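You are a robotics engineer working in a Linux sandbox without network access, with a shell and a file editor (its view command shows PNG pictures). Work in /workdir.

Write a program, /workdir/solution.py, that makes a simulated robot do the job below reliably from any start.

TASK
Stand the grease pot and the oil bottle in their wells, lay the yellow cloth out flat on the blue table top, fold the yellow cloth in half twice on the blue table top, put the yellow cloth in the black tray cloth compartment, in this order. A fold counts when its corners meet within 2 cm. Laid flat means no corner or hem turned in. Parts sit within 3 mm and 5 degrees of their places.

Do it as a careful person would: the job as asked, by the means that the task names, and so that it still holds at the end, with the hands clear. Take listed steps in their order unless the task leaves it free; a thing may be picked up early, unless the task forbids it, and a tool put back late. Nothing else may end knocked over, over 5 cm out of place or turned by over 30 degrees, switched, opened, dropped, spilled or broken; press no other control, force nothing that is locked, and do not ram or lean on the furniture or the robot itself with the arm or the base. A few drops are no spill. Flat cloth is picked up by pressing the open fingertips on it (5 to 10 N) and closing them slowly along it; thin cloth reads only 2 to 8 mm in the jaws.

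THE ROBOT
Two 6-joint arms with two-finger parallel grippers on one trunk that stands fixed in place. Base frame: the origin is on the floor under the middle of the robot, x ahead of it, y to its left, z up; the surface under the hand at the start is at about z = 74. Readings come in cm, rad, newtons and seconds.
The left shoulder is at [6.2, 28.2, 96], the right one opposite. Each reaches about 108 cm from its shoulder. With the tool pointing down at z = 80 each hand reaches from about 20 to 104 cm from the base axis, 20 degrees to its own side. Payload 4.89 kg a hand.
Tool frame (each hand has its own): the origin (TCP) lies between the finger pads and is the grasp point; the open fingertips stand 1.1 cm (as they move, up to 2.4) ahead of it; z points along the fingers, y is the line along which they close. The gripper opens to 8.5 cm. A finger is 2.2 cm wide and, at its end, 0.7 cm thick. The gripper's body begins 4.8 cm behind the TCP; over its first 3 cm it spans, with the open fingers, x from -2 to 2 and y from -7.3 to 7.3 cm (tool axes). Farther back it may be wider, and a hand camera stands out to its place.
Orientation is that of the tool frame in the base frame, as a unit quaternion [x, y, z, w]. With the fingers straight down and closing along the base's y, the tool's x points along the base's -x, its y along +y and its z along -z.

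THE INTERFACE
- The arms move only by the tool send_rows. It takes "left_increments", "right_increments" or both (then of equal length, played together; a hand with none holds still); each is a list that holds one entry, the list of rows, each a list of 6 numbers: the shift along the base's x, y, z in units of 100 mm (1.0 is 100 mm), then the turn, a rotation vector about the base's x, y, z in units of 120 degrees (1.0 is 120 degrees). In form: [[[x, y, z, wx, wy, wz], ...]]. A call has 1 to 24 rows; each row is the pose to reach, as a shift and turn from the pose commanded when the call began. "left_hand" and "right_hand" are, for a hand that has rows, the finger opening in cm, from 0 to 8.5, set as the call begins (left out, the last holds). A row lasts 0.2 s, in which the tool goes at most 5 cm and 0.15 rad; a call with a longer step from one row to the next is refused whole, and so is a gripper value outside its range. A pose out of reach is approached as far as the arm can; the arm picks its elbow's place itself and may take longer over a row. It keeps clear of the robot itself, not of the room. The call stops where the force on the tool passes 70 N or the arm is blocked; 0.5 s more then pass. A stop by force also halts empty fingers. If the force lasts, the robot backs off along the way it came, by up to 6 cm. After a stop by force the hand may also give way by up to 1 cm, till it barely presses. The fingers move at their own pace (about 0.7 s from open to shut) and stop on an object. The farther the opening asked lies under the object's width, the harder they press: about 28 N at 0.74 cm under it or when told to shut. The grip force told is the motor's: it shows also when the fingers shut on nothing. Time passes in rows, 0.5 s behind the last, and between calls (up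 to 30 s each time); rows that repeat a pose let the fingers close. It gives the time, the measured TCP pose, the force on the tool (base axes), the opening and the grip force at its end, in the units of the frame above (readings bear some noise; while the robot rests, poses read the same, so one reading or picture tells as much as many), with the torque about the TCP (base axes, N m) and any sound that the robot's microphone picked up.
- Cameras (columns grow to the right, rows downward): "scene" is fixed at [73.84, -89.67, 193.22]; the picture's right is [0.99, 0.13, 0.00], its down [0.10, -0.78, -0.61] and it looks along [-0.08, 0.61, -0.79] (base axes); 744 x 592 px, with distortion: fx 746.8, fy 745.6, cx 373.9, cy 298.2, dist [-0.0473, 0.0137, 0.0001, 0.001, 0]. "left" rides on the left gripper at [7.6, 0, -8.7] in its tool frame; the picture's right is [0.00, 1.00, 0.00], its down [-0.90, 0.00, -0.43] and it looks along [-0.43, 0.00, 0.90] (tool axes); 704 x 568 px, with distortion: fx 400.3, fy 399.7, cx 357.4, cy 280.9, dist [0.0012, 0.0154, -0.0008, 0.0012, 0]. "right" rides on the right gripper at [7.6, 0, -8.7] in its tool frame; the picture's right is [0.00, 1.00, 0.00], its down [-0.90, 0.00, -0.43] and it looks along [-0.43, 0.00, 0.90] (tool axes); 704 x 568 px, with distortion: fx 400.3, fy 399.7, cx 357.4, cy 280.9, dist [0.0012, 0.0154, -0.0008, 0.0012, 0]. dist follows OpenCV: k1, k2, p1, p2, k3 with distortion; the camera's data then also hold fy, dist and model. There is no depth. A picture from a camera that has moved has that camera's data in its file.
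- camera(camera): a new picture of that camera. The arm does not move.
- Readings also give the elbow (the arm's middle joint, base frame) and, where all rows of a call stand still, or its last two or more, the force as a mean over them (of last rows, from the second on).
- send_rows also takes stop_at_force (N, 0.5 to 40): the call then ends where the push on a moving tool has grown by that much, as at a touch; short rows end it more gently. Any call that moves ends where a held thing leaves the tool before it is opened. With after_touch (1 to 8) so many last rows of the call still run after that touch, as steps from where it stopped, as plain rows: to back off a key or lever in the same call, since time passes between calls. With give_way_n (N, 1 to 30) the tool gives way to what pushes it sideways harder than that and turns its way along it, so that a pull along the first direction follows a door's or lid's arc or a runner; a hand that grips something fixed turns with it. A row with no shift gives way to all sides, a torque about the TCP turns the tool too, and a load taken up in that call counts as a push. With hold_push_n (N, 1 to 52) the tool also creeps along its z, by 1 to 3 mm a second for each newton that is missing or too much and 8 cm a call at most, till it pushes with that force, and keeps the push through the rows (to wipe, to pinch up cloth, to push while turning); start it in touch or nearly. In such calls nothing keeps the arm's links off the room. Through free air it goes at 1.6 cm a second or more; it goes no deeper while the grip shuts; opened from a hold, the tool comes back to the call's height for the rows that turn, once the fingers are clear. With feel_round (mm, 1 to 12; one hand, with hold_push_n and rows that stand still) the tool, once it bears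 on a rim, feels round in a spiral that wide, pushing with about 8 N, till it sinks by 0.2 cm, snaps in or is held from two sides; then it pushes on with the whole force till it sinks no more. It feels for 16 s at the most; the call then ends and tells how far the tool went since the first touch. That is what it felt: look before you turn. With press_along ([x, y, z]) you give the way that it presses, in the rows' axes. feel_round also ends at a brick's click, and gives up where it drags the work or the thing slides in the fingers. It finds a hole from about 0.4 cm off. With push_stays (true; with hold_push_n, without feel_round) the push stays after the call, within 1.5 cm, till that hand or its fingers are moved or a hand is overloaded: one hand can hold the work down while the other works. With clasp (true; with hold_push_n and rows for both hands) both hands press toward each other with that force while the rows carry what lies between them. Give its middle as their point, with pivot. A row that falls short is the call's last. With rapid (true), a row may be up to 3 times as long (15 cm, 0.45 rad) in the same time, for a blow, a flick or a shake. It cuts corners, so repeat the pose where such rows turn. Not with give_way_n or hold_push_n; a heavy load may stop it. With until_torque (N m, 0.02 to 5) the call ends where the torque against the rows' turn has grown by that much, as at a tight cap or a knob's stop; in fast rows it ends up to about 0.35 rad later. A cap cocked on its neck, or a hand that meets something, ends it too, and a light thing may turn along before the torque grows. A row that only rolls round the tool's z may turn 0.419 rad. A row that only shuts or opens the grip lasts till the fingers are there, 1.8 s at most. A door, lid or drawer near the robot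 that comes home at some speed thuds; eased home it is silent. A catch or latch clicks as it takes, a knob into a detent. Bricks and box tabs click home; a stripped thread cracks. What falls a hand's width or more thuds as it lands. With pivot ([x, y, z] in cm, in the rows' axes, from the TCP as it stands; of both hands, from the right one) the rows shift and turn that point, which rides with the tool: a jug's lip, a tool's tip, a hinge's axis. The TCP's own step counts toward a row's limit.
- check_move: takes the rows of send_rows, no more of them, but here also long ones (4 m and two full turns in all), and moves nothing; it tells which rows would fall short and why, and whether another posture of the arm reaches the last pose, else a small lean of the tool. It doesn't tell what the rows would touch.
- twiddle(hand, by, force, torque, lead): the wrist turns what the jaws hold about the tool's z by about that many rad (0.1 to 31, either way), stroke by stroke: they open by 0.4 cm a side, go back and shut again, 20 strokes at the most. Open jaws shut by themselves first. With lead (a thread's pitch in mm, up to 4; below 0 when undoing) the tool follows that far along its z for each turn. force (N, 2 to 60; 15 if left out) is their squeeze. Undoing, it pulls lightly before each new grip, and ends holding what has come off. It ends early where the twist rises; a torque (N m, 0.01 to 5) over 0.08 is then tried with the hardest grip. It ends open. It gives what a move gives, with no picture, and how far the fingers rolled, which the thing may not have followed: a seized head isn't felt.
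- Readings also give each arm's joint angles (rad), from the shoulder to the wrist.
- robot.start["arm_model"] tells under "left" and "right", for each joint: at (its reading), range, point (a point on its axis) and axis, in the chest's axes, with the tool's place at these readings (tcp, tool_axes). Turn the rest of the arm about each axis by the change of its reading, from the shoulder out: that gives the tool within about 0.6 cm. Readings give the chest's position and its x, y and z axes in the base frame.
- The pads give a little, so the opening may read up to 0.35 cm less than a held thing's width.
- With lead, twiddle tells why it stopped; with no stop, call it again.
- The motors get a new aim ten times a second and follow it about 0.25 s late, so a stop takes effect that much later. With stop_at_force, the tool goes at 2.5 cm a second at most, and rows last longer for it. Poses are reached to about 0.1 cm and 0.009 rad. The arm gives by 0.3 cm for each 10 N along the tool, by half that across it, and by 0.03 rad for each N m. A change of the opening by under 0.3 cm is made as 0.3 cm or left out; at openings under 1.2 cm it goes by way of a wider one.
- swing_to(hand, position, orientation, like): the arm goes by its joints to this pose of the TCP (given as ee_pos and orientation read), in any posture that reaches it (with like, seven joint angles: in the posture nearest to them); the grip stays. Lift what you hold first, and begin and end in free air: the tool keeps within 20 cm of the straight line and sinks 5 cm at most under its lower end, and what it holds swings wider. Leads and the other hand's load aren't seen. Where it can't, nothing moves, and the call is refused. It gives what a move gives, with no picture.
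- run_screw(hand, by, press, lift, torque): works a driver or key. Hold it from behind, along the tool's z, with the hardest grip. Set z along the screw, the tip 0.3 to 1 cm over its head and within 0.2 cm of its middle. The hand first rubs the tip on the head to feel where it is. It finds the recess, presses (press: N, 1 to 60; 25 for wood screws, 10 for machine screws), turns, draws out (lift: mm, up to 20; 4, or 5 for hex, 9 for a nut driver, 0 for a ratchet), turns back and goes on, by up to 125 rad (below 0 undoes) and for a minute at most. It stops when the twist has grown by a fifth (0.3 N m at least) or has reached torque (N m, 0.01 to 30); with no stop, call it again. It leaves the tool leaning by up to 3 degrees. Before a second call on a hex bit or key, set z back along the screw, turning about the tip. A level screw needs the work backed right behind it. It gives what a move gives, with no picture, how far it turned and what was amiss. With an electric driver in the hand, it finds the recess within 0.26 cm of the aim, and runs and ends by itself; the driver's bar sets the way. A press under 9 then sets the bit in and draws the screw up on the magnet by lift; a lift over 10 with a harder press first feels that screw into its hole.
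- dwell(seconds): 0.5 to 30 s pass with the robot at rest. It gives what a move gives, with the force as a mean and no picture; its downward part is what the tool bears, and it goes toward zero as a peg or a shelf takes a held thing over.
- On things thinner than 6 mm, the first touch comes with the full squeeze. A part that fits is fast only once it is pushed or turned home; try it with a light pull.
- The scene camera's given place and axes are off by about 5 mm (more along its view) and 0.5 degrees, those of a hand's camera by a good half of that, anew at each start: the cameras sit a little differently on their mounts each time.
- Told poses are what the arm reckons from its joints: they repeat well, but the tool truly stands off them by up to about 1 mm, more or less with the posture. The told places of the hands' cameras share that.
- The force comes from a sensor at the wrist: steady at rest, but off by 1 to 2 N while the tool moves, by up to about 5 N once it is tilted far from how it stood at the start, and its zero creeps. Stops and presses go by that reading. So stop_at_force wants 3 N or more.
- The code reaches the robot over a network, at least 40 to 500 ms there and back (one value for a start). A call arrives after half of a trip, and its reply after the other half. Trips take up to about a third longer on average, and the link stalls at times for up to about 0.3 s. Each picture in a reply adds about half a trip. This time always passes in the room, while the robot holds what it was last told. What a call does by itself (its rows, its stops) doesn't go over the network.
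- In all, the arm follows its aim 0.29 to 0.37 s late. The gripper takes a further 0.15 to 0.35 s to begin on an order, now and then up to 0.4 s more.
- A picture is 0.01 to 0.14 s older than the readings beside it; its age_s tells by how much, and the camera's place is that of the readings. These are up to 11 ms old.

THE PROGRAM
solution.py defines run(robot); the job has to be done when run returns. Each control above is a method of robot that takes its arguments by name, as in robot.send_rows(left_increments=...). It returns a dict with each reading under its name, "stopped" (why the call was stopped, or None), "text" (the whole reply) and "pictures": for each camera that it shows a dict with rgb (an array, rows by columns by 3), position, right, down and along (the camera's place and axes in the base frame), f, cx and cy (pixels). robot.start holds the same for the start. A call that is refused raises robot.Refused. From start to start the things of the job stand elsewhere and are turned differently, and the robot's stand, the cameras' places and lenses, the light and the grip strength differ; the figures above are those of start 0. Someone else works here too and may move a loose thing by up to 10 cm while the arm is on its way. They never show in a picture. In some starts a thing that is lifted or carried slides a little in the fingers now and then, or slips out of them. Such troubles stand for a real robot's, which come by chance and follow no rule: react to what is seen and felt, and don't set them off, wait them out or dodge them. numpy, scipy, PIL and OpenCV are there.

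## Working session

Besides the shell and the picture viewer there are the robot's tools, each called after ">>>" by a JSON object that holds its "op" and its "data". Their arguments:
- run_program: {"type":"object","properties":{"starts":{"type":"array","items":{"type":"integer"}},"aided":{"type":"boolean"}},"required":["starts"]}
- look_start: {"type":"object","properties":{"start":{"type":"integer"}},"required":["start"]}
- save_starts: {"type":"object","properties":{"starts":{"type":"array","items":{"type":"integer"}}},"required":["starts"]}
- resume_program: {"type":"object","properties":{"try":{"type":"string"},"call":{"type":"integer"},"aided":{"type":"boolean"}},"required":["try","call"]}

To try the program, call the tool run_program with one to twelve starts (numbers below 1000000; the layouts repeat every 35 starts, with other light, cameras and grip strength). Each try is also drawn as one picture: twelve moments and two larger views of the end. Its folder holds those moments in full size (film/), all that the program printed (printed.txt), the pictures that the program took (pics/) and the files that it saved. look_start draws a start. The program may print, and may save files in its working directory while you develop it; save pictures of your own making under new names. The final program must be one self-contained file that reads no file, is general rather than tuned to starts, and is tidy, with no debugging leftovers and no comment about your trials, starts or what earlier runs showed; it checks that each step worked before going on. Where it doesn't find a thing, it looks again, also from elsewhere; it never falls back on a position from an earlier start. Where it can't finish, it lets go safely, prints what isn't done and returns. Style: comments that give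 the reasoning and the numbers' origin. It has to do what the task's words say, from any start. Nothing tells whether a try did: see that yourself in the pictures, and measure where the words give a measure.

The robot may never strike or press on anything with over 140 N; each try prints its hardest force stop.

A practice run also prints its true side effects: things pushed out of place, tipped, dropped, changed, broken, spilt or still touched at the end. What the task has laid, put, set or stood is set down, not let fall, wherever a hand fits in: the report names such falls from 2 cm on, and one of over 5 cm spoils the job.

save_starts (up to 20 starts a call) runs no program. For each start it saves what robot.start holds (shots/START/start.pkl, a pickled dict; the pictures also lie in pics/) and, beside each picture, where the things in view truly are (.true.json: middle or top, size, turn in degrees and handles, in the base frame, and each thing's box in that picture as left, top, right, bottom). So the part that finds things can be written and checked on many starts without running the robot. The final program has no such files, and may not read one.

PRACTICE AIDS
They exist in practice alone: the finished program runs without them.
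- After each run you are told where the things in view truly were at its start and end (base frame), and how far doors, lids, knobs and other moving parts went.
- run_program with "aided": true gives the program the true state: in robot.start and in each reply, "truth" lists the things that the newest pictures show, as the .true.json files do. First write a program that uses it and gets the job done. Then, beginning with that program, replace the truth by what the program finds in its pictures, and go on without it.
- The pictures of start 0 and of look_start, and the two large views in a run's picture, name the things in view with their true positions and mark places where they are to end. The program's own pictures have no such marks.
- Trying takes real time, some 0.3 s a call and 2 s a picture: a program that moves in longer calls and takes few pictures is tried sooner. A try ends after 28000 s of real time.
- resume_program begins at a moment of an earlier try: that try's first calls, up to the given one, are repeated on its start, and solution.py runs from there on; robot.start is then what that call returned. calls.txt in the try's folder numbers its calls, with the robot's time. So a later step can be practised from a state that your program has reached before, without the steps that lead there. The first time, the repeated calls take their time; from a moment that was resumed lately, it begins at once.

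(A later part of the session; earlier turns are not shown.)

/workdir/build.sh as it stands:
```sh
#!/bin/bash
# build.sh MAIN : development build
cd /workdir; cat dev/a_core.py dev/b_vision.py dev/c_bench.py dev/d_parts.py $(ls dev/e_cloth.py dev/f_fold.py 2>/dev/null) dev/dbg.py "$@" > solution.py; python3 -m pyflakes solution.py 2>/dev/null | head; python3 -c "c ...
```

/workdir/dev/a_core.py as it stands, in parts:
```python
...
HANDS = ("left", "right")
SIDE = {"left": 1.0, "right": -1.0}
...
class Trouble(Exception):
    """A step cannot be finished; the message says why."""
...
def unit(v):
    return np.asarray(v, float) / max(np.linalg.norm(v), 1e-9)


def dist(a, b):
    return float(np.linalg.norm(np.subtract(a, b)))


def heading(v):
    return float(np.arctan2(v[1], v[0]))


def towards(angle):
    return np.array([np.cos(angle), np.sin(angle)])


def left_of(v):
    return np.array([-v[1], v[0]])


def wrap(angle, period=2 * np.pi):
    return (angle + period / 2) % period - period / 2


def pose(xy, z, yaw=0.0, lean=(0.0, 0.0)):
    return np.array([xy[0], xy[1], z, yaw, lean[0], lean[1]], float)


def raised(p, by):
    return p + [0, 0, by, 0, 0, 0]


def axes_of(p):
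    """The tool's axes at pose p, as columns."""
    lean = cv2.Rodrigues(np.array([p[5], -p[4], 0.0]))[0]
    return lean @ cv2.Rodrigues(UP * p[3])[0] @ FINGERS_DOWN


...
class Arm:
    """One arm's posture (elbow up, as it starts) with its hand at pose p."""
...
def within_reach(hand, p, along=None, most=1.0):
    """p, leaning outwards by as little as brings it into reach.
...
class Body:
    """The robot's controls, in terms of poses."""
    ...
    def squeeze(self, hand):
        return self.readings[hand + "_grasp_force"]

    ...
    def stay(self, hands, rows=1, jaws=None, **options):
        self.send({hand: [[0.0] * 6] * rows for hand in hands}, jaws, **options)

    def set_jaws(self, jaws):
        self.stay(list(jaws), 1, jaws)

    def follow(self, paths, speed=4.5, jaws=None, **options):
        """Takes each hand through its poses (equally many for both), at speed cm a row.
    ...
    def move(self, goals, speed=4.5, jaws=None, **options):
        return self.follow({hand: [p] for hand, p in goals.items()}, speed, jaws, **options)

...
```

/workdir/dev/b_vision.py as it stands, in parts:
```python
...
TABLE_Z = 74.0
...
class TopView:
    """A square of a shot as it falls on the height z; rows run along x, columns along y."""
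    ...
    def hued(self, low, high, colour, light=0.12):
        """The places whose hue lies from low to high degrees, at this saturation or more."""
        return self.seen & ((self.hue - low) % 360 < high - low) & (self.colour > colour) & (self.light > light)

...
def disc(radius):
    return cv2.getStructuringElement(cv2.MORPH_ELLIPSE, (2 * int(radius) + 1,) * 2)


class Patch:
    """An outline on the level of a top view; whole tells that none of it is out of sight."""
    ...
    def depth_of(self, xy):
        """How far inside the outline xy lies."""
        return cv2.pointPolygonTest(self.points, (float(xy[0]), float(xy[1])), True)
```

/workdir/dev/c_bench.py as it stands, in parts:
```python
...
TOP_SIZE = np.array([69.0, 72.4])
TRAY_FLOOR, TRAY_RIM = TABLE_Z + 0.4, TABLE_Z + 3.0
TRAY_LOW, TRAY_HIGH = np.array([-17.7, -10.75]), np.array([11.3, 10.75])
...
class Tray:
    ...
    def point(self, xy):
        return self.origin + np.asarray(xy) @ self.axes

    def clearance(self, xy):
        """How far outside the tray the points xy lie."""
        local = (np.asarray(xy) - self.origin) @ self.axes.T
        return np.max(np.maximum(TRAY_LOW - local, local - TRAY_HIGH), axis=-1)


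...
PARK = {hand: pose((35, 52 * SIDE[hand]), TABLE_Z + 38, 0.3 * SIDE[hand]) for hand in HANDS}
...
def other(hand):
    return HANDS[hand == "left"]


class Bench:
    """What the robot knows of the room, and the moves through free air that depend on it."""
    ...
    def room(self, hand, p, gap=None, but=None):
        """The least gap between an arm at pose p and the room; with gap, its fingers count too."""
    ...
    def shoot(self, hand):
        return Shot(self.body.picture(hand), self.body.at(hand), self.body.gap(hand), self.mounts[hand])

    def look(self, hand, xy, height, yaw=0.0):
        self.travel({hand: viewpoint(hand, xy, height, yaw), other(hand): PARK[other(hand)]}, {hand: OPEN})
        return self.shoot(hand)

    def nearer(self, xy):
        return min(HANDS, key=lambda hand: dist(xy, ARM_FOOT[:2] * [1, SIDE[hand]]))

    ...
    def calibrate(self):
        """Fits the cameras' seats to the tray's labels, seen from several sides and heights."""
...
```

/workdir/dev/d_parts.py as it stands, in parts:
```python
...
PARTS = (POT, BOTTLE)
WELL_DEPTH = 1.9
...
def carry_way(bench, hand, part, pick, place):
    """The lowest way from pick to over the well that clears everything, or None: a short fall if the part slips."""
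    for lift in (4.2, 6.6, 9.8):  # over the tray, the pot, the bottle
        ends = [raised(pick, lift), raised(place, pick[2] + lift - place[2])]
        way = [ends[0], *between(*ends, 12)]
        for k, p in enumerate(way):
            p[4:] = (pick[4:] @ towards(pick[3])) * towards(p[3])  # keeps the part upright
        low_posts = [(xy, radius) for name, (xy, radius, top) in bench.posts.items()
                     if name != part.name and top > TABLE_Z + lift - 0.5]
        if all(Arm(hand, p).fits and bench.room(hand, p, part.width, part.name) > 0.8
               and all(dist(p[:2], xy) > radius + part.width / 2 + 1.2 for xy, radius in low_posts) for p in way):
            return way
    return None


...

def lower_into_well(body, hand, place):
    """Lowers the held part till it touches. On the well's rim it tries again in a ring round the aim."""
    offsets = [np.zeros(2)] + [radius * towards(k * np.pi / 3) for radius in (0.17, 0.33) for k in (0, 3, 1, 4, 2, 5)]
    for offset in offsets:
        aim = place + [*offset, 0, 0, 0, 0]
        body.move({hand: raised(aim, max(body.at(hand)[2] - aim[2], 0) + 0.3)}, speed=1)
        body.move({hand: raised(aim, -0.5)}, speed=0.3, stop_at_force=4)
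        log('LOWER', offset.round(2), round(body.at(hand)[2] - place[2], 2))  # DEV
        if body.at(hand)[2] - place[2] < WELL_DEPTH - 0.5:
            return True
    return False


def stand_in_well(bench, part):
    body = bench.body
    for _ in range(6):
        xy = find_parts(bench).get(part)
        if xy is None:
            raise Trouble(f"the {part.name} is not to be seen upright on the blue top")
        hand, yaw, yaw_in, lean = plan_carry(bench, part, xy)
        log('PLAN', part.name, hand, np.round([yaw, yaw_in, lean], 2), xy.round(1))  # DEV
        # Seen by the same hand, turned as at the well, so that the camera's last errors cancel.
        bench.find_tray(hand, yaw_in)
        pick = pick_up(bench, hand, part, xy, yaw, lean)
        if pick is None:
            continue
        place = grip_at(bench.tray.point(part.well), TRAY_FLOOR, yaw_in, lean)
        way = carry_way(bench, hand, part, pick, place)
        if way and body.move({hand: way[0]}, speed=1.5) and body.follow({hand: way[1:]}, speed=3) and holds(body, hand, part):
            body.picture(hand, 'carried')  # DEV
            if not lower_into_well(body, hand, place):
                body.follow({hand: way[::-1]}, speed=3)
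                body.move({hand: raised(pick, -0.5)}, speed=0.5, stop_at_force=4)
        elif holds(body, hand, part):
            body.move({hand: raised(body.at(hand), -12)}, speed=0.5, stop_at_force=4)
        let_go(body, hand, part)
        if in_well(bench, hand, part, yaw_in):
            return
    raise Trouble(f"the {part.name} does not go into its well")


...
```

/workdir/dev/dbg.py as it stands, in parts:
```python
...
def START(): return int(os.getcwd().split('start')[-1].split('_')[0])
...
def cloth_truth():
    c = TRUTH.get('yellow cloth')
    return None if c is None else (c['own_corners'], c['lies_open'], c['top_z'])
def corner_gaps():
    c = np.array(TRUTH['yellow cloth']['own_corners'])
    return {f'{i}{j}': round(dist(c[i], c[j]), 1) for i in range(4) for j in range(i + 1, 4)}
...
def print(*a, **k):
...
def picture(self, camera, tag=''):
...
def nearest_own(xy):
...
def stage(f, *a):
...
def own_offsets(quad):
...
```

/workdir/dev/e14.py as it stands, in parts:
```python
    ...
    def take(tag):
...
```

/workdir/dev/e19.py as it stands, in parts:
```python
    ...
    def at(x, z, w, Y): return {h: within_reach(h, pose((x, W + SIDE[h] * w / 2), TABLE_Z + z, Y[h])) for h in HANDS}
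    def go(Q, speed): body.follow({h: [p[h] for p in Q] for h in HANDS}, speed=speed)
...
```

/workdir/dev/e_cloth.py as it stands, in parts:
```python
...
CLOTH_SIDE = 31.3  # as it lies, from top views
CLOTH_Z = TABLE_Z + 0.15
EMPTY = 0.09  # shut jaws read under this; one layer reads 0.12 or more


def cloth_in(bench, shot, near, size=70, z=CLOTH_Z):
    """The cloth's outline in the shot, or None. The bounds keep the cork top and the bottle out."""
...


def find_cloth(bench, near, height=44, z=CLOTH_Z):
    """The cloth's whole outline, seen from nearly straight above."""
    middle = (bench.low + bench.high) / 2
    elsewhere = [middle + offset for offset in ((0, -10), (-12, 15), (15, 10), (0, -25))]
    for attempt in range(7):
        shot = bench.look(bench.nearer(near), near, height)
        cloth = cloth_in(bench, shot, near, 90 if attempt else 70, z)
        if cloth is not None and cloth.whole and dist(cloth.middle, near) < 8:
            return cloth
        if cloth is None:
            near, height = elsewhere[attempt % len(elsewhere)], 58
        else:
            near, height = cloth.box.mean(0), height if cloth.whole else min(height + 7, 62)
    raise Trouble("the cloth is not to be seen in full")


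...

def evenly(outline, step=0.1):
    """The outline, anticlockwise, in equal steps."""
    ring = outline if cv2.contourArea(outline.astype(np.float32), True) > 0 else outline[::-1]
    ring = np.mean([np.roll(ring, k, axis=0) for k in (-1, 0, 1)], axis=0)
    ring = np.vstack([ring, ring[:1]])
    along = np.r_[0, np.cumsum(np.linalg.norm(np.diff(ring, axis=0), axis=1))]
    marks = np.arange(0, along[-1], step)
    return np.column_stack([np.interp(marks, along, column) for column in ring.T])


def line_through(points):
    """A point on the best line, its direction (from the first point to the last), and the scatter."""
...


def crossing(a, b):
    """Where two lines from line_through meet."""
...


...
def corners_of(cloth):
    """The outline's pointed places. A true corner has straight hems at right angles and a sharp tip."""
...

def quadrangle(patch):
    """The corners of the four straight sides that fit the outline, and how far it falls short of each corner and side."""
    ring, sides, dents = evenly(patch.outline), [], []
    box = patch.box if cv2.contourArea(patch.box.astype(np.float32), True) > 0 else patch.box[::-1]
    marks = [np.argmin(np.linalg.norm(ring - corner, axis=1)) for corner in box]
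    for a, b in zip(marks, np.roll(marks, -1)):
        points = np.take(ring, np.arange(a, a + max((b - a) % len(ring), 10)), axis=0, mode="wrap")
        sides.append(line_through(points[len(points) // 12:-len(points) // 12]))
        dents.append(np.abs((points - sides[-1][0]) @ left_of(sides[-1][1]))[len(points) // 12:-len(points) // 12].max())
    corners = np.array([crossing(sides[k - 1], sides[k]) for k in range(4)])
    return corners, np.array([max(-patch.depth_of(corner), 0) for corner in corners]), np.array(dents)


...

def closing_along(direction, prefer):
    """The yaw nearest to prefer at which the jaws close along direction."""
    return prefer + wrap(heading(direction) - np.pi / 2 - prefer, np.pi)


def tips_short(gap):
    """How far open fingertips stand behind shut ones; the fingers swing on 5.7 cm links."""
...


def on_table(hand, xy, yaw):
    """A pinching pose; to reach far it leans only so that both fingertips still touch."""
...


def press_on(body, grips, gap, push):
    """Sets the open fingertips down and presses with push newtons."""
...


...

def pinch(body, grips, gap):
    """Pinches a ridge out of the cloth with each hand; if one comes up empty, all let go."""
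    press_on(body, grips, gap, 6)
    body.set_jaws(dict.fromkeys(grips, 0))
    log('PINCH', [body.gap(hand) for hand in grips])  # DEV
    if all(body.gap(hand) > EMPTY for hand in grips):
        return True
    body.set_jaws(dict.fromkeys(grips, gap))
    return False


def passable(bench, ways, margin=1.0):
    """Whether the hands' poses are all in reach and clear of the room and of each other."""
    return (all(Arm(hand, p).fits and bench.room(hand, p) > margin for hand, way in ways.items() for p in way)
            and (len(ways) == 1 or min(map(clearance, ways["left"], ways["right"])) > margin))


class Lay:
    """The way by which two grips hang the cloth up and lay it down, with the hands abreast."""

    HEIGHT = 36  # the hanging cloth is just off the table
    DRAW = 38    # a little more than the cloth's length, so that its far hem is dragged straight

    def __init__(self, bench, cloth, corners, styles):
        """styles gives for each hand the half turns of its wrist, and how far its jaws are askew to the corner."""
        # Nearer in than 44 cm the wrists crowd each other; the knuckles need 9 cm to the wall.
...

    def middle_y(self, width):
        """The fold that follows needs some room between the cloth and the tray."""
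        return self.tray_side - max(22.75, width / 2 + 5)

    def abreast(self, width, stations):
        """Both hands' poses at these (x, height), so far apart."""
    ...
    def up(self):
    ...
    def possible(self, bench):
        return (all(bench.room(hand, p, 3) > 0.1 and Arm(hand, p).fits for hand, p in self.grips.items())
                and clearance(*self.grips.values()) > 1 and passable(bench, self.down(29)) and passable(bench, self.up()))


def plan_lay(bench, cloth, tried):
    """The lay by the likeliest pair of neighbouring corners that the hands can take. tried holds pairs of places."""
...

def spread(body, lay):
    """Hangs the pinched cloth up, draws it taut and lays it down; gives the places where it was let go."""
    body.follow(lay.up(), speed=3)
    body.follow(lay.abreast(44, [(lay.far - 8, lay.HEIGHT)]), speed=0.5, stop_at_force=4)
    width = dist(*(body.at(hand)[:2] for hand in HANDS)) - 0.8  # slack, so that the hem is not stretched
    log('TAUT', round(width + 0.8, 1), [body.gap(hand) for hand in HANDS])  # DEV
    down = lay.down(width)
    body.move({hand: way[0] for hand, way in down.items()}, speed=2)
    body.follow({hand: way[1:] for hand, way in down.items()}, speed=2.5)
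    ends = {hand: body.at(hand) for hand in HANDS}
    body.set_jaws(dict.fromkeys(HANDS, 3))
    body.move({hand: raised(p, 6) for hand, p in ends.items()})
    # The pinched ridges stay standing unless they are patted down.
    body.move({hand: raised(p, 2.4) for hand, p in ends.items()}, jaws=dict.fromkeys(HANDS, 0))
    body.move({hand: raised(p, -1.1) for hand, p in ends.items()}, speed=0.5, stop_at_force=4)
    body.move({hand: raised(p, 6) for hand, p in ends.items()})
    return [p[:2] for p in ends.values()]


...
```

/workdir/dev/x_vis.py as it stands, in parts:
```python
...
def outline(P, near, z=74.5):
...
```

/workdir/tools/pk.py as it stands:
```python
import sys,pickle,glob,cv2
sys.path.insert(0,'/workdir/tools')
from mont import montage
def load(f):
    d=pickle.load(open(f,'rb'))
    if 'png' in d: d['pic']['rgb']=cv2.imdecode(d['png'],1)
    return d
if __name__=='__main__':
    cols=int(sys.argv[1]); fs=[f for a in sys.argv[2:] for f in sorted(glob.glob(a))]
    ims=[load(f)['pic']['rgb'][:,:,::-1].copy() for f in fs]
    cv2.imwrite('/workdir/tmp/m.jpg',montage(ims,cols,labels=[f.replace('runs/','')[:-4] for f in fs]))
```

View /workdir/tmp/m.jpg

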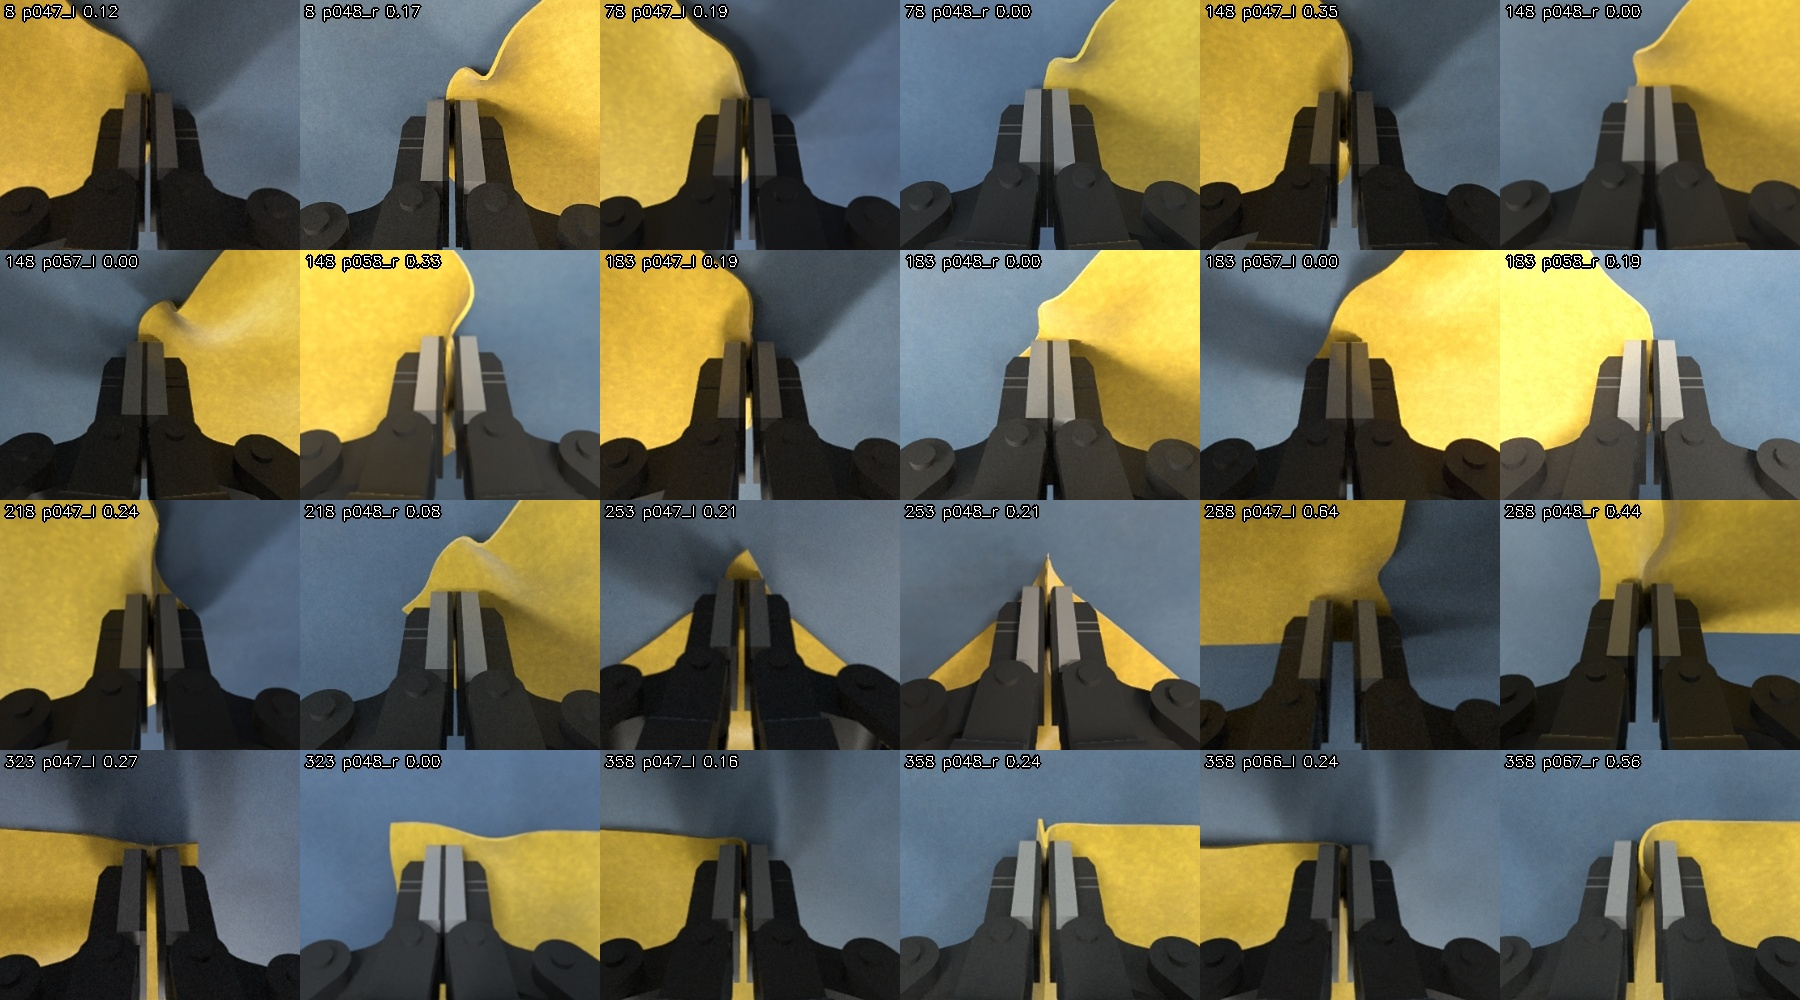

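```bash
cd /workdir; cat tools/mock.py | head -30; cat > tmp/feas.py <<'E'
exec(open('/workdir/tools/off.py').read())
import json
T=set()
for f in glob.glob('/workdir/shots/*/pics/*.true.json'):
    d=json.load(open(f)); d=d if isinstance(d,list) else d.get('things',d)
    for t in d:
        if t['name']=='blue table top': T.add(tuple(t['top'][:2]))
T=sorted(T); pickle.dump(T,open('/workdir/tmp/tables.pkl','wb')); print(T)
for c in T:
    W=c[1]-10; out=[]
    for lean in (0,0.4,0.7):
        for near in (44,48,52):
            P={h:pose((near,W+SIDE[h]*14.3),75,-SIDE[h]*1.57,(lean,0)) for h in HANDS}
            P={h:within_reach(h,p,np.array([0,1.0])) for h,p in P.items()}
            out.append('%4.1f'%clearance(P['left'],P['right'])+('' if all(Arm(h,p).fits for h,p in P.items()) else 'x'))
        out.append('|')
    print(c,' '.join(out))
E
python3 tmp/feas.py
```

```text
"kinematic stand-in for the robot, to catch plain bugs"
import sys, pickle, numpy as np, runpy, os, copy
from scipy.spatial.transform import Rotation as R
class Refused(Exception): pass
class Mock:
    Refused = Refused
    def __init__(s, n):
        s.start = pickle.load(open(f'/workdir/shots/{n}/start.pkl', 'rb'))
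        import json, glob
        s.start['truth'] = [t for f in glob.glob(f'/workdir/shots/{n}/pics/*.true.json') for t in json.load(open(f))['things']]
        for t in s.start['truth']:
            if t['name'] == 'yellow cloth': s.cl = t
        s.r = {k: v for k, v in s.start.items() if k not in ('pictures', 'truth')}; s.n = 0
    def send_rows(s, **k):
        s.r = copy.deepcopy(s.r); s.r['stopped'] = None; s.r['text'] = ''; s.n += 1
        for h in ('left', 'right'):
            if h + '_increments' in k:
                rows = np.array(k[h + '_increments'][0]); assert 1 <= len(rows) <= 24
                d = np.diff(np.vstack([np.zeros(6), rows]), axis=0)
                assert np.linalg.norm(d[:, :3], axis=1).max() <= 0.5, 'long row'
                q = R.from_rotvec(np.vstack([np.zeros(3), rows[:, 3:]]) * np.radians(120))
                assert (q[1:] * q[:-1].inv()).magnitude().max() <= 0.15, 'long turn'
                s.r[h + '_ee_pos'] = list(np.array(s.r[h + '_ee_pos']) + rows[-1, :3] * 10)
                s.r[h + '_orientation'] = list((q[-1] * R.from_quat(s.r[h + '_orientation'])).as_quat())
                if h + '_hand' in k: s.r[h + '_finger_gap'] = max(k[h + '_hand'], 0.2)
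        if s.n > 12: s.cl['lies_open'] = 1; s.cl['own_corners'] = [[75, -28, 74.1], [75, 3, 74.1], [44, 3.1, 74.1], [44, -28.1, 74.1]]
        return s.r
    def camera(s, camera): return dict(pictures=s.start['pictures'], truth=s.start['truth'])
    def dwell(s, seconds): return s.r
n = int(sys.argv[1]); os.makedirs(f'/workdir/tmp/mock_start{n}', exist_ok=True); os.chdir(f'/workdir/tmp/mock_start{n}')
[(54.8, -31.3), (54.8, -11.3), (54.8, -6.3), (54.8, -1.3), (59.8, -6.3), (59.8, 3.7), (64.8, -11.3), (64.8, -1.3), (64.8, 3.7), (69.8, -11.3), (69.8, -6.3), (74.8, -31.3), (74.8, -11.3), (79.8, -6.3), (79.8, 3.7)]
(54.8, -31.3) 13.0 13.7 14.3 |  5.8x  9.2 12.3 |  0.6x  3.1x  6.5x |
(54.8, -11.3) 18.1 18.2 18.3 | 17.8x 18.0x 18.1 | 15.0x 16.6x 18.1x |
(54.8, -6.3) 18.6 18.6 18.6 | 18.6x 18.6x 18.6 | 18.2x 18.6x 18.6x |
(54.8, -1.3) 18.6 18.6 18.6 | 18.6x 18.6 18.6 | 18.6x 18.6x 18.6 |
(59.8, -6.3) 18.6 18.6 18.6 | 18.6x 18.6x 18.6 | 18.2x 18.6x 18.6x |
(59.8, 3.7) 18.6 18.6 18.6 | 18.6 18.6 18.6 | 18.6x 18.6 18.6 |
(64.8, -11.3) 18.1 18.2 18.3 | 17.8x 18.0x 18.1 | 15.0x 16.6x 18.1x |
(64.8, -1.3) 18.6 18.6 18.6 | 18.6x 18.6 18.6 | 18.6x 18.6x 18.6 |
(64.8, 3.7) 18.6 18.6 18.6 | 18.6 18.6 18.6 | 18.6x 18.6 18.6 |
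(69.8, -11.3) 18.1 18.2 18.3 | 17.8x 18.0x 18.1 | 15.0x 16.6x 18.1x |
(69.8, -6.3) 18.6 18.6 18.6 | 18.6x 18.6x 18.6 | 18.2x 18.6x 18.6x |
(74.8, -31.3) 13.0 13.7 14.3 |  5.8x  9.2 12.3 |  0.6x  3.1x  6.5x |
(74.8, -11.3) 18.1 18.2 18.3 | 17.8x 18.0x 18.1 | 15.0x 16.6x 18.1x |
(79.8, -6.3) 18.6 18.6 18.6 | 18.6x 18.6x 18.6 | 18.2x 18.6x 18.6x |
(79.8, 3.7) 18.6 18.6 18.6 | 18.6 18.6 18.6 | 18.6x 18.6 18.6 |
```

```bash
cd /workdir; python3 - <<'E'
s=open('dev/e_cloth.py').read()
def sub(a,b,new):
    global s
    i=s.index(a); j=s.index(b,i) if b else len(s); s=s[:i]+new+s[j:]
sub('def find_cloth','def evenly','''def find_cloth(bench, near, height=46, z=CLOTH_Z):
    """The cloth's whole outline, seen from nearly straight above."""
    middle = (bench.low + bench.high) / 2
    elsewhere = [middle + offset for offset in ((0, -10), (-12, 15), (15, 10), (0, -25))]
    for attempt in range(7):
        # The picture reaches less far towards the robot than past the fingers.
        shot = bench.look(bench.nearer(near), near - [height / 20, 0], height)
        cloth = cloth_in(bench, shot, near, 90 if attempt else 70, z)
        if cloth is not None and cloth.whole and dist(cloth.middle, near) < 8:
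            return cloth
        if cloth is None:
            near, height = elsewhere[attempt % len(elsewhere)], 58
        else:
            near, height = cloth.box.mean(0), height if cloth.whole else min(height + 7, 62)
    raise Trouble("the cloth is not to be seen in full")


def lies_as_seen(bench, hand, cloth, xy):
    """Whether the hand's camera shows no bare table round xy where the outline has cloth."""
    view = TopView(bench.shoot(hand), xy, 30, CLOTH_Z, 4)
    expected = np.zeros(view.seen.shape, np.uint8)
    cv2.fillPoly(expected, [np.round((cloth.outline - view.origin) * view.scale)[:, ::-1].astype(np.int32)], 1)
    margin = 2.5 if cloth.area < 0.8 * CLOTH_SIDE**2 and not is_neat(cloth) else 1.0  # a heap hides table behind it
    return np.sum((cv2.erode(expected, disc(margin * view.scale)) > 0) & view.hued(185, 230, 0.1)) < 5 * view.scale**2


''')
sub('def quadrangle','def closing_along','''class Quadrangle:
    """The four straight sides that fit an outline, and how far it falls short of each corner and strays from each side."""

    def __init__(self, patch):
        ring, lines, dents = evenly(patch.outline), [], []
        box = patch.box if cv2.contourArea(patch.box.astype(np.float32), True) > 0 else patch.box[::-1]
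        marks = [np.argmin(np.linalg.norm(ring - corner, axis=1)) for corner in box]
        for a, b in zip(marks, np.roll(marks, -1)):
            points = np.take(ring, np.arange(a, a + max((b - a) % len(ring), 24)), axis=0, mode="wrap")
            points = points[len(points) // 12:-len(points) // 12]
            lines.append(line_through(points))
            dents.append(np.abs((points - lines[-1][0]) @ left_of(lines[-1][1])).max())
        self.corners = np.array([crossing(lines[k - 1], lines[k]) for k in range(4)])  # anticlockwise
        self.middle, self.dents = self.corners.mean(0), np.array(dents)
        self.sides = np.linalg.norm(np.roll(self.corners, -1, axis=0) - self.corners, axis=1)
        self.missing = np.array([max(-patch.depth_of(corner), 0) for corner in self.corners])

    def facing(self, way):
        """The corners, anticlockwise from the right end of the side that faces this way."""
        sides = np.roll(self.corners, -1, axis=0) - self.corners
        return np.roll(self.corners, -np.argmax([unit(side) @ left_of(way) for side in sides]), axis=0)


def is_neat(cloth):
    return cloth.area > 0.88 * cloth.width * cloth.length


def unevenness(cloth):
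    """1 or less where the cloth lies flat: all of it shows, with straight hems and pointed corners."""
    if cloth.area < 0.9 * CLOTH_SIDE**2 or not is_neat(cloth):
        return np.inf
    quad = Quadrangle(cloth)
    log('QUAD', round(cloth.area), quad.sides.round(1), quad.missing.round(1), quad.dents.round(1), 'shear %.1f' % ((dist(*quad.corners[::2]) - dist(*quad.corners[1::2])) / 1.41), own_offsets(quad.corners))  # DEV
    return max(quad.missing.max() / 0.7, quad.dents.max() / 0.7, (CLOTH_SIDE - quad.sides.min()) / 1.0)


''')
sub('def pinch','def passable','''def holding(body, hands):
    return [hand for hand in hands if body.gap(hand) > EMPTY]


def shut_on_cloth(body, hands):
    """Shuts the pressing fingers; if one hand comes up empty, all let go."""
    body.set_jaws(dict.fromkeys(hands, 0))
    if min(map(body.squeeze, hands)) < 15:  # the fingertips stick on the table short of the full squeeze
        body.move({hand: raised(body.at(hand), 0.2) for hand in hands})
        body.stay(hands, 4)
    log('PINCH', [(body.gap(hand), body.squeeze(hand)) for hand in hands])  # DEV
    if len(holding(body, hands)) < len(hands):
        body.set_jaws(dict.fromkeys(hands, 2.5))
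        return False
    return True


''')
sub('class Lay','    def middle_y','''def pinch_at(corner, partner):
    """Where a corner is pinched, and the line along which the jaws close.

    A true corner is taken square to the hem that leads to its partner, with
    the outer finger just off that hem. Fingers that pull along the hem would
    hold it taut between them, and a pinch on the very tip creases it for good.
    """
    if corner.doubt > 4:
        return corner.tip + 1.5 * corner.inwards, corner.inwards
    hems = [towards(heading(corner.inwards) + turn) for turn in (-np.pi / 4, np.pi / 4)]
    return corner.tip + CORNER_GAP / 2 * (hems[0] + hems[1]), min(hems, key=lambda hem: hem @ (partner.tip - corner.tip))


class Lay:
    """The way by which two grips hang the cloth up and lay it down, with the hands abreast."""

    HEIGHT = 36  # the hanging cloth is just off the table
    DRAW = 38    # a little more than the cloth's length, so that its far hem is dragged straight

    def __init__(self, bench, cloth, corners, styles):
        """styles gives for each hand the half turns of its wrist, and how far its jaws are askew to the corner."""
        # Nearer in than 44 cm the wrists crowd each other; the knuckles need 9 cm to the wall.
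        self.far = min(max(bench.low[0] + 4, 44) + self.DRAW, bench.high[0] - 9)
        self.near = self.far - self.DRAW
        self.tray_side = bench.tray.point([TRAY_LOW, (TRAY_HIGH[0], TRAY_LOW[1])])[:, 1].min()
        across = unit(corners[0].tip - corners[1].tip)
        inwards = left_of(across) * np.sign(left_of(across) @ (cloth.middle - corners[0].tip))
        self.turn = wrap(np.pi / 2 - heading(across))
        self.grips, self.yaws = {}, {}
        for hand, corner, partner, (half_turns, skew) in zip(HANDS, corners, corners[::-1], styles):
            xy, closing = pinch_at(corner, partner)
            yaw = closing_along(closing, half_turns * np.pi)
            self.grips[hand] = on_table(hand, xy, yaw + skew)
            # In the air the pinched edges are turned to lie along the line between the hands.
            self.yaws[hand] = yaw + wrap(heading(inwards) - heading(closing), np.pi) + self.turn
        self.width = dist(*(p[:2] for p in self.grips.values()))
        self.cost = abs(self.turn) + 4 * sum(abs(skew) for _, skew in styles) + sum(
            0.3 * abs(p[3] - Arm(hand, p).bearing) + 0.5 * abs(self.yaws[hand] + SIDE[hand] * np.pi / 2)
            + 3 * np.linalg.norm(p[4:]) for hand, p in self.grips.items())

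''')
s=s.replace("bench.room(hand, p, 3) > 0.1","bench.room(hand, p, CORNER_GAP) > 0.1")
s=s.replace("EMPTY = 0.09  # shut jaws read under this; one layer reads 0.12 or more\n","EMPTY = 0.085  # shut jaws read under this; one layer reads 0.12 or more\nCORNER_GAP = 2.6\n")
sub('def spread',None,'''def spread(bench, lay):
    """Hangs the pinched cloth up, draws it taut and lays it down; gives the places where it was let go."""
    body = bench.body
    body.follow(lay.up(), speed=3)
    if len(holding(body, HANDS)) == 2:
        body.follow(lay.abreast(lay.width, [(lay.far - 8, lay.HEIGHT)]), speed=3)
        body.follow(lay.abreast(42, [(lay.far - 8, lay.HEIGHT)]), speed=0.5, stop_at_force=3.5)
    width = dist(*(body.at(hand)[:2] for hand in HANDS)) - 0.8  # slack, so that the hem is not stretched
    log('TAUT', round(width + 0.8, 1), [body.gap(hand) for hand in HANDS])  # DEV
    hands, down = holding(body, HANDS), lay.down(width)
    if len(hands) == 1:  # the other has lost its hold: this one lays the cloth down alone, clear of the tray
        hand = hands[0]
        bench.travel({other(hand): PARK[other(hand)]})
        down = {hand: lay.down(0)[hand]}
    if hands:
        body.move({hand: way[0] for hand, way in down.items()}, speed=2)
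        body.follow({hand: way[1:] for hand, way in down.items()}, speed=2.5)
        # The pinched edges stay standing unless the inner fingers smooth them outwards.
        body.set_jaws(dict.fromkeys(down, 2))
        body.follow({hand: [raised(way[-1], -0.27) - [back, 0, 0, 0, 0, 0] for back in (0, 4.5)]
                     for hand, way in down.items()}, speed=0.6)
    return [way[-1][:2] for way in down.values()]


def lay_flat(bench, near):
    """Lays the cloth out; gives its outline."""
    body, tried, unmoved = bench.body, [], None
    for round_ in range(12):
        cloth = find_cloth(bench, near)
        log('CLOTH', round(cloth.area), cloth_truth(), [(round(c.doubt, 1), nearest_own(c.tip)) for c in corners_of(cloth) if c.doubt != 12])  # DEV
        near = cloth.middle
        if unevenness(cloth) <= 1 + 0.15 * max(round_ - 3, 0):
            return cloth
        lay = plan_lay(bench, cloth, tried)
        if lay is None:
            raise Trouble("no two corners of the cloth can be reached")
        if not hover(bench, cloth, lay.grips, CORNER_GAP) and (unmoved is None or dist(unmoved, near) > 1):
            unmoved = near
            continue
        press_on(body, lay.grips, CORNER_GAP, 6)
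        if shut_on_cloth(body, HANDS):
            tried = [spread(bench, lay)]
            near = np.mean(tried[0], axis=0) + [14, 0]
        else:
            tried.append([p[:2] for p in lay.grips.values()])
    raise Trouble("the cloth does not come to lie flat")
''')
open('dev/e_cloth.py','w').write(s)

s=open('dev/d_parts.py').read()
sub('def lower_into_well','def stand_in_well','''def lower_into_well(body, hand, place):
    """Lowers the held part till it touches. On the well's rim it tries again in a ring round the aim.

    A part that has slid down in the fingers touches higher, on the rim and in
    the well alike; then the well shows as the deeper of two levels.
    """
    def touch(offset):
        aim = place + [*offset, 0, 0, 0, 0]
        body.move({hand: raised(aim, body.at(hand)[2] - aim[2])}, speed=1)
        body.move({hand: raised(aim, -0.5)}, speed=0.3, stop_at_force=4)
        log('LOWER', offset.round(2), round(body.at(hand)[2] - place[2], 2))  # DEV
        return body.at(hand)[2] - place[2]

    offsets = [np.zeros(2)] + [radius * towards(k * np.pi / 3) for radius in (0.17, 0.33) for k in (0, 3, 1, 4, 2, 5)]
    levels = []
    for offset in offsets:
        levels.append(touch(offset))
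        if levels[-1] < max(WELL_DEPTH - 0.5, max(levels) - 1.2):
            return True
        body.move({hand: raised(body.at(hand), WELL_DEPTH + 0.3)}, speed=1)
        if min(levels) < levels[-1] - 1.2:
            if touch(offsets[np.argmin(levels)]) < levels[-1] - 1.2:
                return True
            body.move({hand: raised(body.at(hand), WELL_DEPTH + 0.3)}, speed=1)
            levels = [levels[-1]] * len(levels)
    return False


''')
s=s.replace("for lift in (4.2, 6.6, 9.8):","for lift in (4.7, 6.8, 9.9):")
open('dev/d_parts.py','w').write(s)
E
cat > dev/f_fold.py <<'E'


# ---------------------------------------------------------------------------
# Folding. The cloth is pinched along the line of the fold and lifted, so that
# both halves hang side by side with their corners together; then it is drawn
# down onto the table, crease first.
# ---------------------------------------------------------------------------

HALF = CLOTH_SIDE / 2


def drape(grips, ends, way, hang, lean):
    """The poses by which grips lay down a cloth that hangs so far under them, moving along way to ends (x, y, yaw)."""
    stations = [(hang + 7, hang + 2.5, 0), (hang + 5, hang - 0.3, 0), (hang + 1.4, hang - 2.5, 0.1),
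                (0.4 * hang, 0.45 * hang, 0.7), (1.5, 2.7, 1), (0, 1.5, 1)]  # way left, height, share of the lean
    return {hand: [raised(grip, hang + 2.5)]
            + [within_reach(hand, pose(ends[hand][:2] - back * way, TABLE_Z + z, ends[hand][2], -share * lean * way),
                            left_of(way), most=0.5) for back, z, share in stations]
            for hand, grip in grips.items()}


def lay_down(body, ways, way, opening):
    """Follows the poses from drape and draws the fingers off the crease; tells whether they held it to the end."""
    body.move({hand: poses[0] for hand, poses in ways.items()}, speed=1.5)
    body.move({hand: poses[1] for hand, poses in ways.items()}, speed=2)
    body.stay(list(ways), 3)  # the cloth stops swinging
    body.follow({hand: poses[2:] for hand, poses in ways.items()}, speed=1.5)
    held = len(holding(body, ways)) == len(ways)
    body.set_jaws(dict.fromkeys(ways, opening))
    body.follow({hand: [body.at(hand) + [*(out * way), up, 0, 0, 0] for out, up in ((4, 0.7), (4.7, 8))] for hand in ways}, speed=2)
    return held


def beside_tray(bench, along, away):
    """The place so far along the tray from the compartment's middle, and so far from its right wall."""
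    return bench.tray.point((along, TRAY_LOW[1] - away))


def fold_across(bench, cloth):
    """The first fold, with both hands; gives where the folded cloth should lie, or None if nothing was folded."""
    body, gap = bench.body, 3.5
    ahead, across = bench.tray.axes
    far_right, far_left, near_left, near_right = Quadrangle(cloth).facing(ahead)
    hems = {"left": (far_left + near_left) / 2, "right": (far_right + near_right) / 2}
    line = unit(hems["left"] - hems["right"])
    # 4.5 cm in from the side hems, the crease sags no more between the hands than beside them.
    grips = {hand: on_table(hand, hems[hand] - SIDE[hand] * 4.5 * line, closing_along(left_of(line), -SIDE[hand] * np.pi / 2))
             for hand in HANDS}
    width = dist(*(p[:2] for p in grips.values()))
    for along, sign in itertools.product((0, 5, -5, 10, -10, -15), DEV['signs']):
        middle = beside_tray(bench, along, 22.75)
        # The fingers end 1.6 cm inside the crease.
        ends = {hand: [*(middle + sign * (HALF / 2 - 1.6) * ahead + SIDE[hand] * width / 2 * across),
                       closing_along(ahead, grips[hand][3])] for hand in HANDS}
        ways = drape(grips, ends, sign * ahead, HALF - gap / 2, 0.7)
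        if passable(bench, ways) and middle[0] - HALF > bench.low[0] - 3:
            break
    else:
        raise Trouble("the first fold is out of reach")
    log('FOLD1 plan', along, sign, [np.round(w[-1][4:], 2).tolist() for w in ways.values()], [p[4:].round(2).tolist() for p in grips.values()])  # DEV
    if not hover(bench, cloth, grips, gap):
        return None
    press_on(body, grips, gap, 6)
    if not shut_on_cloth(body, HANDS):
        return None
    lay_down(body, ways, sign * ahead, 1.4)
    return middle


def gather(body, grips, widest, narrowest, step):
    """Closes the fingers step by step while they keep pressing, so that they drag both layers."""
    press_on(body, grips, widest, 7)
    for gap in np.linspace(widest, narrowest, int(np.ceil((widest - narrowest) / step)) + 1)[1:]:
        body.stay(list(grips), 2, dict.fromkeys(grips, gap), hold_push_n=7)


def fold_along(bench, cloth):
    """The second fold, with one hand; gives where the packet should lie, or None if nothing was folded."""
    body, gap, first = bench.body, 8.0, 4.0
    across = bench.tray.axes[1]
    quad = Quadrangle(cloth)
    corners = quad.facing(across)
    line = unit(corners[:2].mean(0) - corners[2:].mean(0))
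    # The half that lands on top falls 0.8 cm short; the grip allows for it.
    xy = quad.middle - 0.4 * line
    for along, hand in itertools.product((0, -5, 5, -10), HANDS):
        grips = {hand: on_table(hand, xy, closing_along(line, 0))}
        nose = beside_tray(bench, along, 15.2)  # room for the fingers that are to take it from there
        ends = {hand: [*(nose - 4 * across), closing_along(across, 0)]}
        ways = drape(grips, ends, across, HALF - (gap + first) / 2 + 0.3, 0.6)
        if passable(bench, ways) and not any(p[4:] @ bench.tray.axes[0] > 0.05 for p in [grips[hand], *ways[hand]]):
            break
    else:
        raise Trouble("the second fold is out of reach")
    log('FOLD2 plan', along, hand)  # DEV
    bench.travel({other(hand): PARK[other(hand)]})
    if not hover(bench, cloth, grips, gap):
        return None
    # Two strokes heap up a ridge so tall that the inner layer is gripped too.
    gather(body, grips, gap, gap - first, 1.3)
    body.move({hand: raised(body.at(hand), 1.5)})
    body.set_jaws({hand: gap})
    gather(body, grips, gap, 1.5, 1.3)
    if shut_on_cloth(body, [hand]):
        lay_down(body, ways, across, 1.8)
    return nose - HALF / 2 * across


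# ---------------------------------------------------------------------------
# Putting the packet away. Pinched from above it would open, so one hand pins
# it while the other slides a finger under its folded edge, the nose; by that
# it is drawn over the tray's wall.
# ---------------------------------------------------------------------------

BITE = 3.6  # how far the fingers reach over and under the nose


def take_by_nose(bench, cloth):
    """Grips the packet's nose with the left hand; gives the way in which the nose points, or None."""
    body, lean, gap, pin_gap = bench.body, 0.85, 3.0, 5.0
    quad = Quadrangle(cloth)
    corners = quad.facing(bench.tray.axes[1])
    out = -left_of(unit(corners[1] - corners[0]))
    offsets = cloth.outline - quad.middle
    nose = quad.middle + out * np.max(offsets[np.abs(offsets @ left_of(out)) < 1.5] @ out)
    pin = within_reach("right", pose(nose - 6 * out, TABLE_Z, closing_along(left_of(out), heading(out)), 0.3 * out))

    def wedge(inside, z=TABLE_Z, aside=0.0):
        """The pose with the lower finger's outer edge so far under the nose, at height z."""
        reach, short = gap / 2 + 0.7, tips_short(gap)
        return pose(nose + aside * left_of(out) - (inside + reach * np.cos(lean) + short * np.sin(lean)) * out,
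                    z + reach * np.sin(lean) - short * np.cos(lean), closing_along(out, 0), -lean * out)

    bench.travel({"right": raised(pin, 10), "left": wedge(-4, TABLE_Z + 8)}, {"right": pin_gap, "left": gap})
    if not lies_as_seen(bench, "left", cloth, nose):
        return None
    body.move({"right": raised(pin, 3 - tips_short(pin_gap))})
    body.move({"right": raised(pin, -1.5)}, speed=0.5, stop_at_force=4)
    body.stay(["right"], 2, hold_push_n=4, push_stays=True)
    body.move({"left": wedge(-2, TABLE_Z + 1)})
    body.move({"left": wedge(-2, TABLE_Z - 1)}, speed=0.5, stop_at_force=3)
    z = body.at("left")[2] - wedge(-2, 0)[2] + 0.05
    # Sawing from side to side, the finger works its way under the nose instead of pushing it.
    body.follow({"left": [wedge(-2, z)] + [wedge(inside, z, 0.9 * (-1)**k * (0 < k < 12))
                                           for k, inside in enumerate(np.linspace(-0.7, BITE, 13))]}, speed=0.5)
    body.set_jaws({"left": 1.5})
    body.set_jaws({"left": 0})
    log('WEDGED', body.gap('left'), body.squeeze('left'))  # DEV
    bench.travel({"right": PARK["right"]})
    return out


def draw_into_tray(bench, out):
    """Draws the packet by its raised nose over the wall, with its open corners trailing, and lets go."""
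    body, across, tail = bench.body, bench.tray.axes[1], HALF - BITE
    start = body.at("left")
    yaw = closing_along(across, start[3])
    stations = [(4, 5, 0.85), (1 - tail, 5, 0.85), (-1 - tail, 4.5, 0.8), (-2.85 - tail, 1.9, 0.7)]  # from the wall, height, lean
    body.follow({"left": [start + [*(0.3 * out), 1.5, 0, 0, 0], pose(start[:2] + 3 * out, TABLE_Z + 5, start[3], start[4:])]
                 + [pose(beside_tray(bench, 0, away), TABLE_Z + z, yaw, -lean * across) for away, z, lean in stations]}, speed=1)
    body.picture('left', 'down'); stack('down')  # DEV
    body.set_jaws({"left": 2.5})
    off = body.at("left") + [*(1.5 * across), 0.5, 0, 0, 0]
    backwards = np.r_[-axes_of(off)[:, 2], 0, 0, 0]
    body.follow({"left": [off, off + 5 * backwards, raised(off + 6 * backwards, 5)]}, speed=1)
E
cat >> dev/dbg.py <<'E'
def stack(tag):
    if not cloth_truth(): return
    c = np.array(cloth_truth()[0]); m = c.mean(0); xy = max(dist(p[:2], q[:2]) for p in c for q in c)
    log('STACK', tag, '3d', max(corner_gaps().values()), 'xy', round(xy, 1), [(k, (c[k] - [m[0], m[1], 74.1]).round(1).tolist()) for k in DEV.get('order', range(4))])
def shape(tag, cloth):
    q = Quadrangle(cloth); log('SHAPE', tag, round(cloth.area), q.sides.round(1), q.missing.round(1), q.dents.round(1), q.middle.round(1))
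E
cat > dev/t_all.py <<'E'
def main(robot):
    bench = Bench(Body(robot)); DEV['bench'] = bench; DEV['signs'] = [(1, -1), (-1, 1)][START() % 2]
    bench.calibrate()
    for part in PARTS: stand_in_well(bench, part)
    log('PARTS DONE')
    cloth = lay_flat(bench, (bench.low + bench.high) / 2 + [-5, -3]); log('FLAT DONE')
    c = np.array(cloth_truth()[0]); fr, fl, nl, nr = DEV['order'] = [int(np.argmin(np.linalg.norm(c[:, :2] - q, axis=1))) for q in Quadrangle(cloth).facing(np.array([1.0, 0]))]
    for _ in range(3):
        near = fold_across(bench, cloth)
        if near is not None: break
        cloth = find_cloth(bench, cloth.middle)
    cloth = find_cloth(bench, near, 38, TABLE_Z + 0.3); c = np.array(cloth_truth()[0]); shape('1', cloth)
    log('FOLD1', (c[nl] - c[fl]).round(1), (c[nr] - c[fr]).round(1))
    near = fold_along(bench, cloth)
    cloth = find_cloth(bench, near, 28, TABLE_Z + 0.5); shape('2', cloth); stack('fold2')
    if max(corner_gaps().values()) > 6: return
    out = take_by_nose(bench, cloth); draw_into_tray(bench, out)
    cloth = find_cloth(bench, bench.tray.origin, 28, TRAY_FLOOR + 0.5); shape('end', cloth); stack('end')
    log('IN TRAY', ((cloth.outline - bench.tray.origin) @ bench.tray.axes.T).min(0).round(1), ((cloth.outline - bench.tray.origin) @ bench.tray.axes.T).max(0).round(1))
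def run(robot): stage(main, robot)
E
./build.sh dev/t_all.py
cat > tmp/feas2.py <<'E'
exec(open('/workdir/tools/off.py').read())
T=pickle.load(open('/workdir/tmp/tables.pkl','rb')); DEV={}
def log(*a):
    if 'plan' in a[0]: print('  ',*a)
class B(Bench):
    def travel(s,*a,**k): pass
def hover(*a): return False
def rect(m,a,b):
    P=np.array([[-a,-b],[a,-b],[a,b],[-a,b]])/2+m
    return Patch(np.vstack([np.linspace(P[k],P[(k+1)%4],100,endpoint=False) for k in range(4)]))
for c in T:
    c=np.array(c); b=B(None); b.low,b.high=c-TOP_SIZE/2,c+TOP_SIZE/2; b.tray=Tray(c+[-12.75,23.5],0)
    for p in PARTS: b.posts[p.name]=(b.tray.point(p.well),p.width/2,TRAY_FLOOR+p.height)
    near=min(max(b.low[0]+4,44)+38,b.high[0]-9)-38
    print(c)
    for sg in ((1,),(-1,)):
        DEV['signs']=sg
        try: fold_across(b,rect([near+13.5,c[1]-10],31.3,31.3))
        except Trouble as e: print('  ',sg,e)
    try: fold_along(b,rect([c[0]-12.75,c[1]-10],15.6,31.3))
    except Trouble as e: print('  ',e)
E
python3 tmp/feas2.py
```

```text
[ 54.8 -31.3]
   FOLD1 plan 5 1 [[-0.7, -0.4], [-0.7, -0.0]] [[0.0, 0.0], [0.0, 0.0]]
   (-1,) the first fold is out of reach
   FOLD2 plan 0 right
[ 54.8 -11.3]
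   FOLD1 plan 5 1 [[-0.7, -0.0], [-0.7, 0.0]] [[0.0, 0.0], [0.0, 0.0]]
   (-1,) the first fold is out of reach
   FOLD2 plan 0 left
[54.8 -6.3]
   FOLD1 plan 0 1 [[-0.7, -0.0], [-0.7, 0.0]] [[0.0, 0.0], [0.0, 0.0]]
   (-1,) the first fold is out of reach
   FOLD2 plan 0 left
[54.8 -1.3]
   FOLD1 plan 0 1 [[-0.7, -0.0], [-0.7, 0.0]] [[0.0, 0.0], [0.0, 0.0]]
   (-1,) the first fold is out of reach
   FOLD2 plan 0 left
[59.8 -6.3]
   FOLD1 plan 0 1 [[-0.7, -0.0], [-0.7, 0.0]] [[0.0, 0.0], [0.0, 0.0]]
   (-1,) the first fold is out of reach
   FOLD2 plan 0 left
[59.8  3.7]
   FOLD1 plan 0 1 [[-0.7, -0.0], [-0.7, 0.0]] [[0.0, 0.0], [0.0, 0.0]]
   FOLD1 plan 5 -1 [[0.7, 0.0], [0.7, 0.0]] [[0.0, 0.0], [0.0, 0.0]]
   FOLD2 plan 0 left
[ 64.8 -11.3]
   FOLD1 plan 0 1 [[-0.7, -0.0], [-0.7, 0.0]] [[0.0, 0.0], [0.0, 0.0]]
   FOLD1 plan 10 -1 [[0.7, 0.0], [0.7, 0.0]] [[0.0, 0.0], [0.0, 0.0]]
   FOLD2 plan 0 right
[64.8 -1.3]
   FOLD1 plan 0 1 [[-0.7, -0.0], [-0.7, 0.0]] [[0.0, 0.0], [0.0, 0.0]]
   FOLD1 plan 5 -1 [[0.7, 0.0], [0.7, 0.0]] [[0.0, 0.0], [0.0, 0.0]]
   FOLD2 plan 0 left
[64.8  3.7]
   FOLD1 plan 0 1 [[-0.7, -0.0], [-0.7, 0.0]] [[0.0, 0.0], [0.0, 0.0]]
   FOLD1 plan 0 -1 [[0.7, 0.0], [0.7, 0.0]] [[0.0, 0.0], [0.0, 0.0]]
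   FOLD2 plan 0 left
[ 69.8 -11.3]
   FOLD1 plan 0 1 [[-0.7, -0.2], [-0.7, 0.0]] [[0.0, 0.0], [0.0, 0.0]]
   FOLD1 plan 5 -1 [[0.7, 0.0], [0.7, 0.0]] [[0.0, 0.0], [0.0, 0.0]]
   FOLD2 plan 0 right
[69.8 -6.3]
   FOLD1 plan 0 1 [[-0.7, -0.0], [-0.7, 0.0]] [[0.0, 0.0], [0.0, 0.0]]
   FOLD1 plan 5 -1 [[0.7, 0.0], [0.7, 0.0]] [[0.0, 0.0], [0.0, 0.0]]
   FOLD2 plan 0 left
[ 74.8 -31.3]
   (1,) the first fold is out of reach
   (-1,) the first fold is out of reach
   FOLD2 plan 0 right
[ 74.8 -11.3]
   FOLD1 plan -5 1 [[-0.7, -0.2], [-0.7, 0.0]] [[0.0, 0.0], [0.0, 0.0]]
   FOLD1 plan 0 -1 [[0.7, 0.0], [0.7, 0.0]] [[0.0, 0.0], [0.0, 0.0]]
   FOLD2 plan 0 right
[79.8 -6.3]
   FOLD1 plan -5 1 [[-0.7, -0.32], [-0.7, 0.0]] [[0.0, 0.0], [0.0, 0.0]]
   FOLD1 plan 0 -1 [[0.7, 0.0], [0.7, 0.0]] [[0.0, 0.0], [0.0, 0.0]]
   FOLD2 plan 0 right
[79.8  3.7]
   FOLD1 plan 0 1 [[-0.7, -0.44], [-0.7, 0.04]] [[0.0, 0.0], [0.0, 0.0]]
   FOLD1 plan 0 -1 [[0.7, 0.0], [0.7, 0.0]] [[0.0, 0.0], [0.0, 0.0]]
   FOLD2 plan 0 left
```

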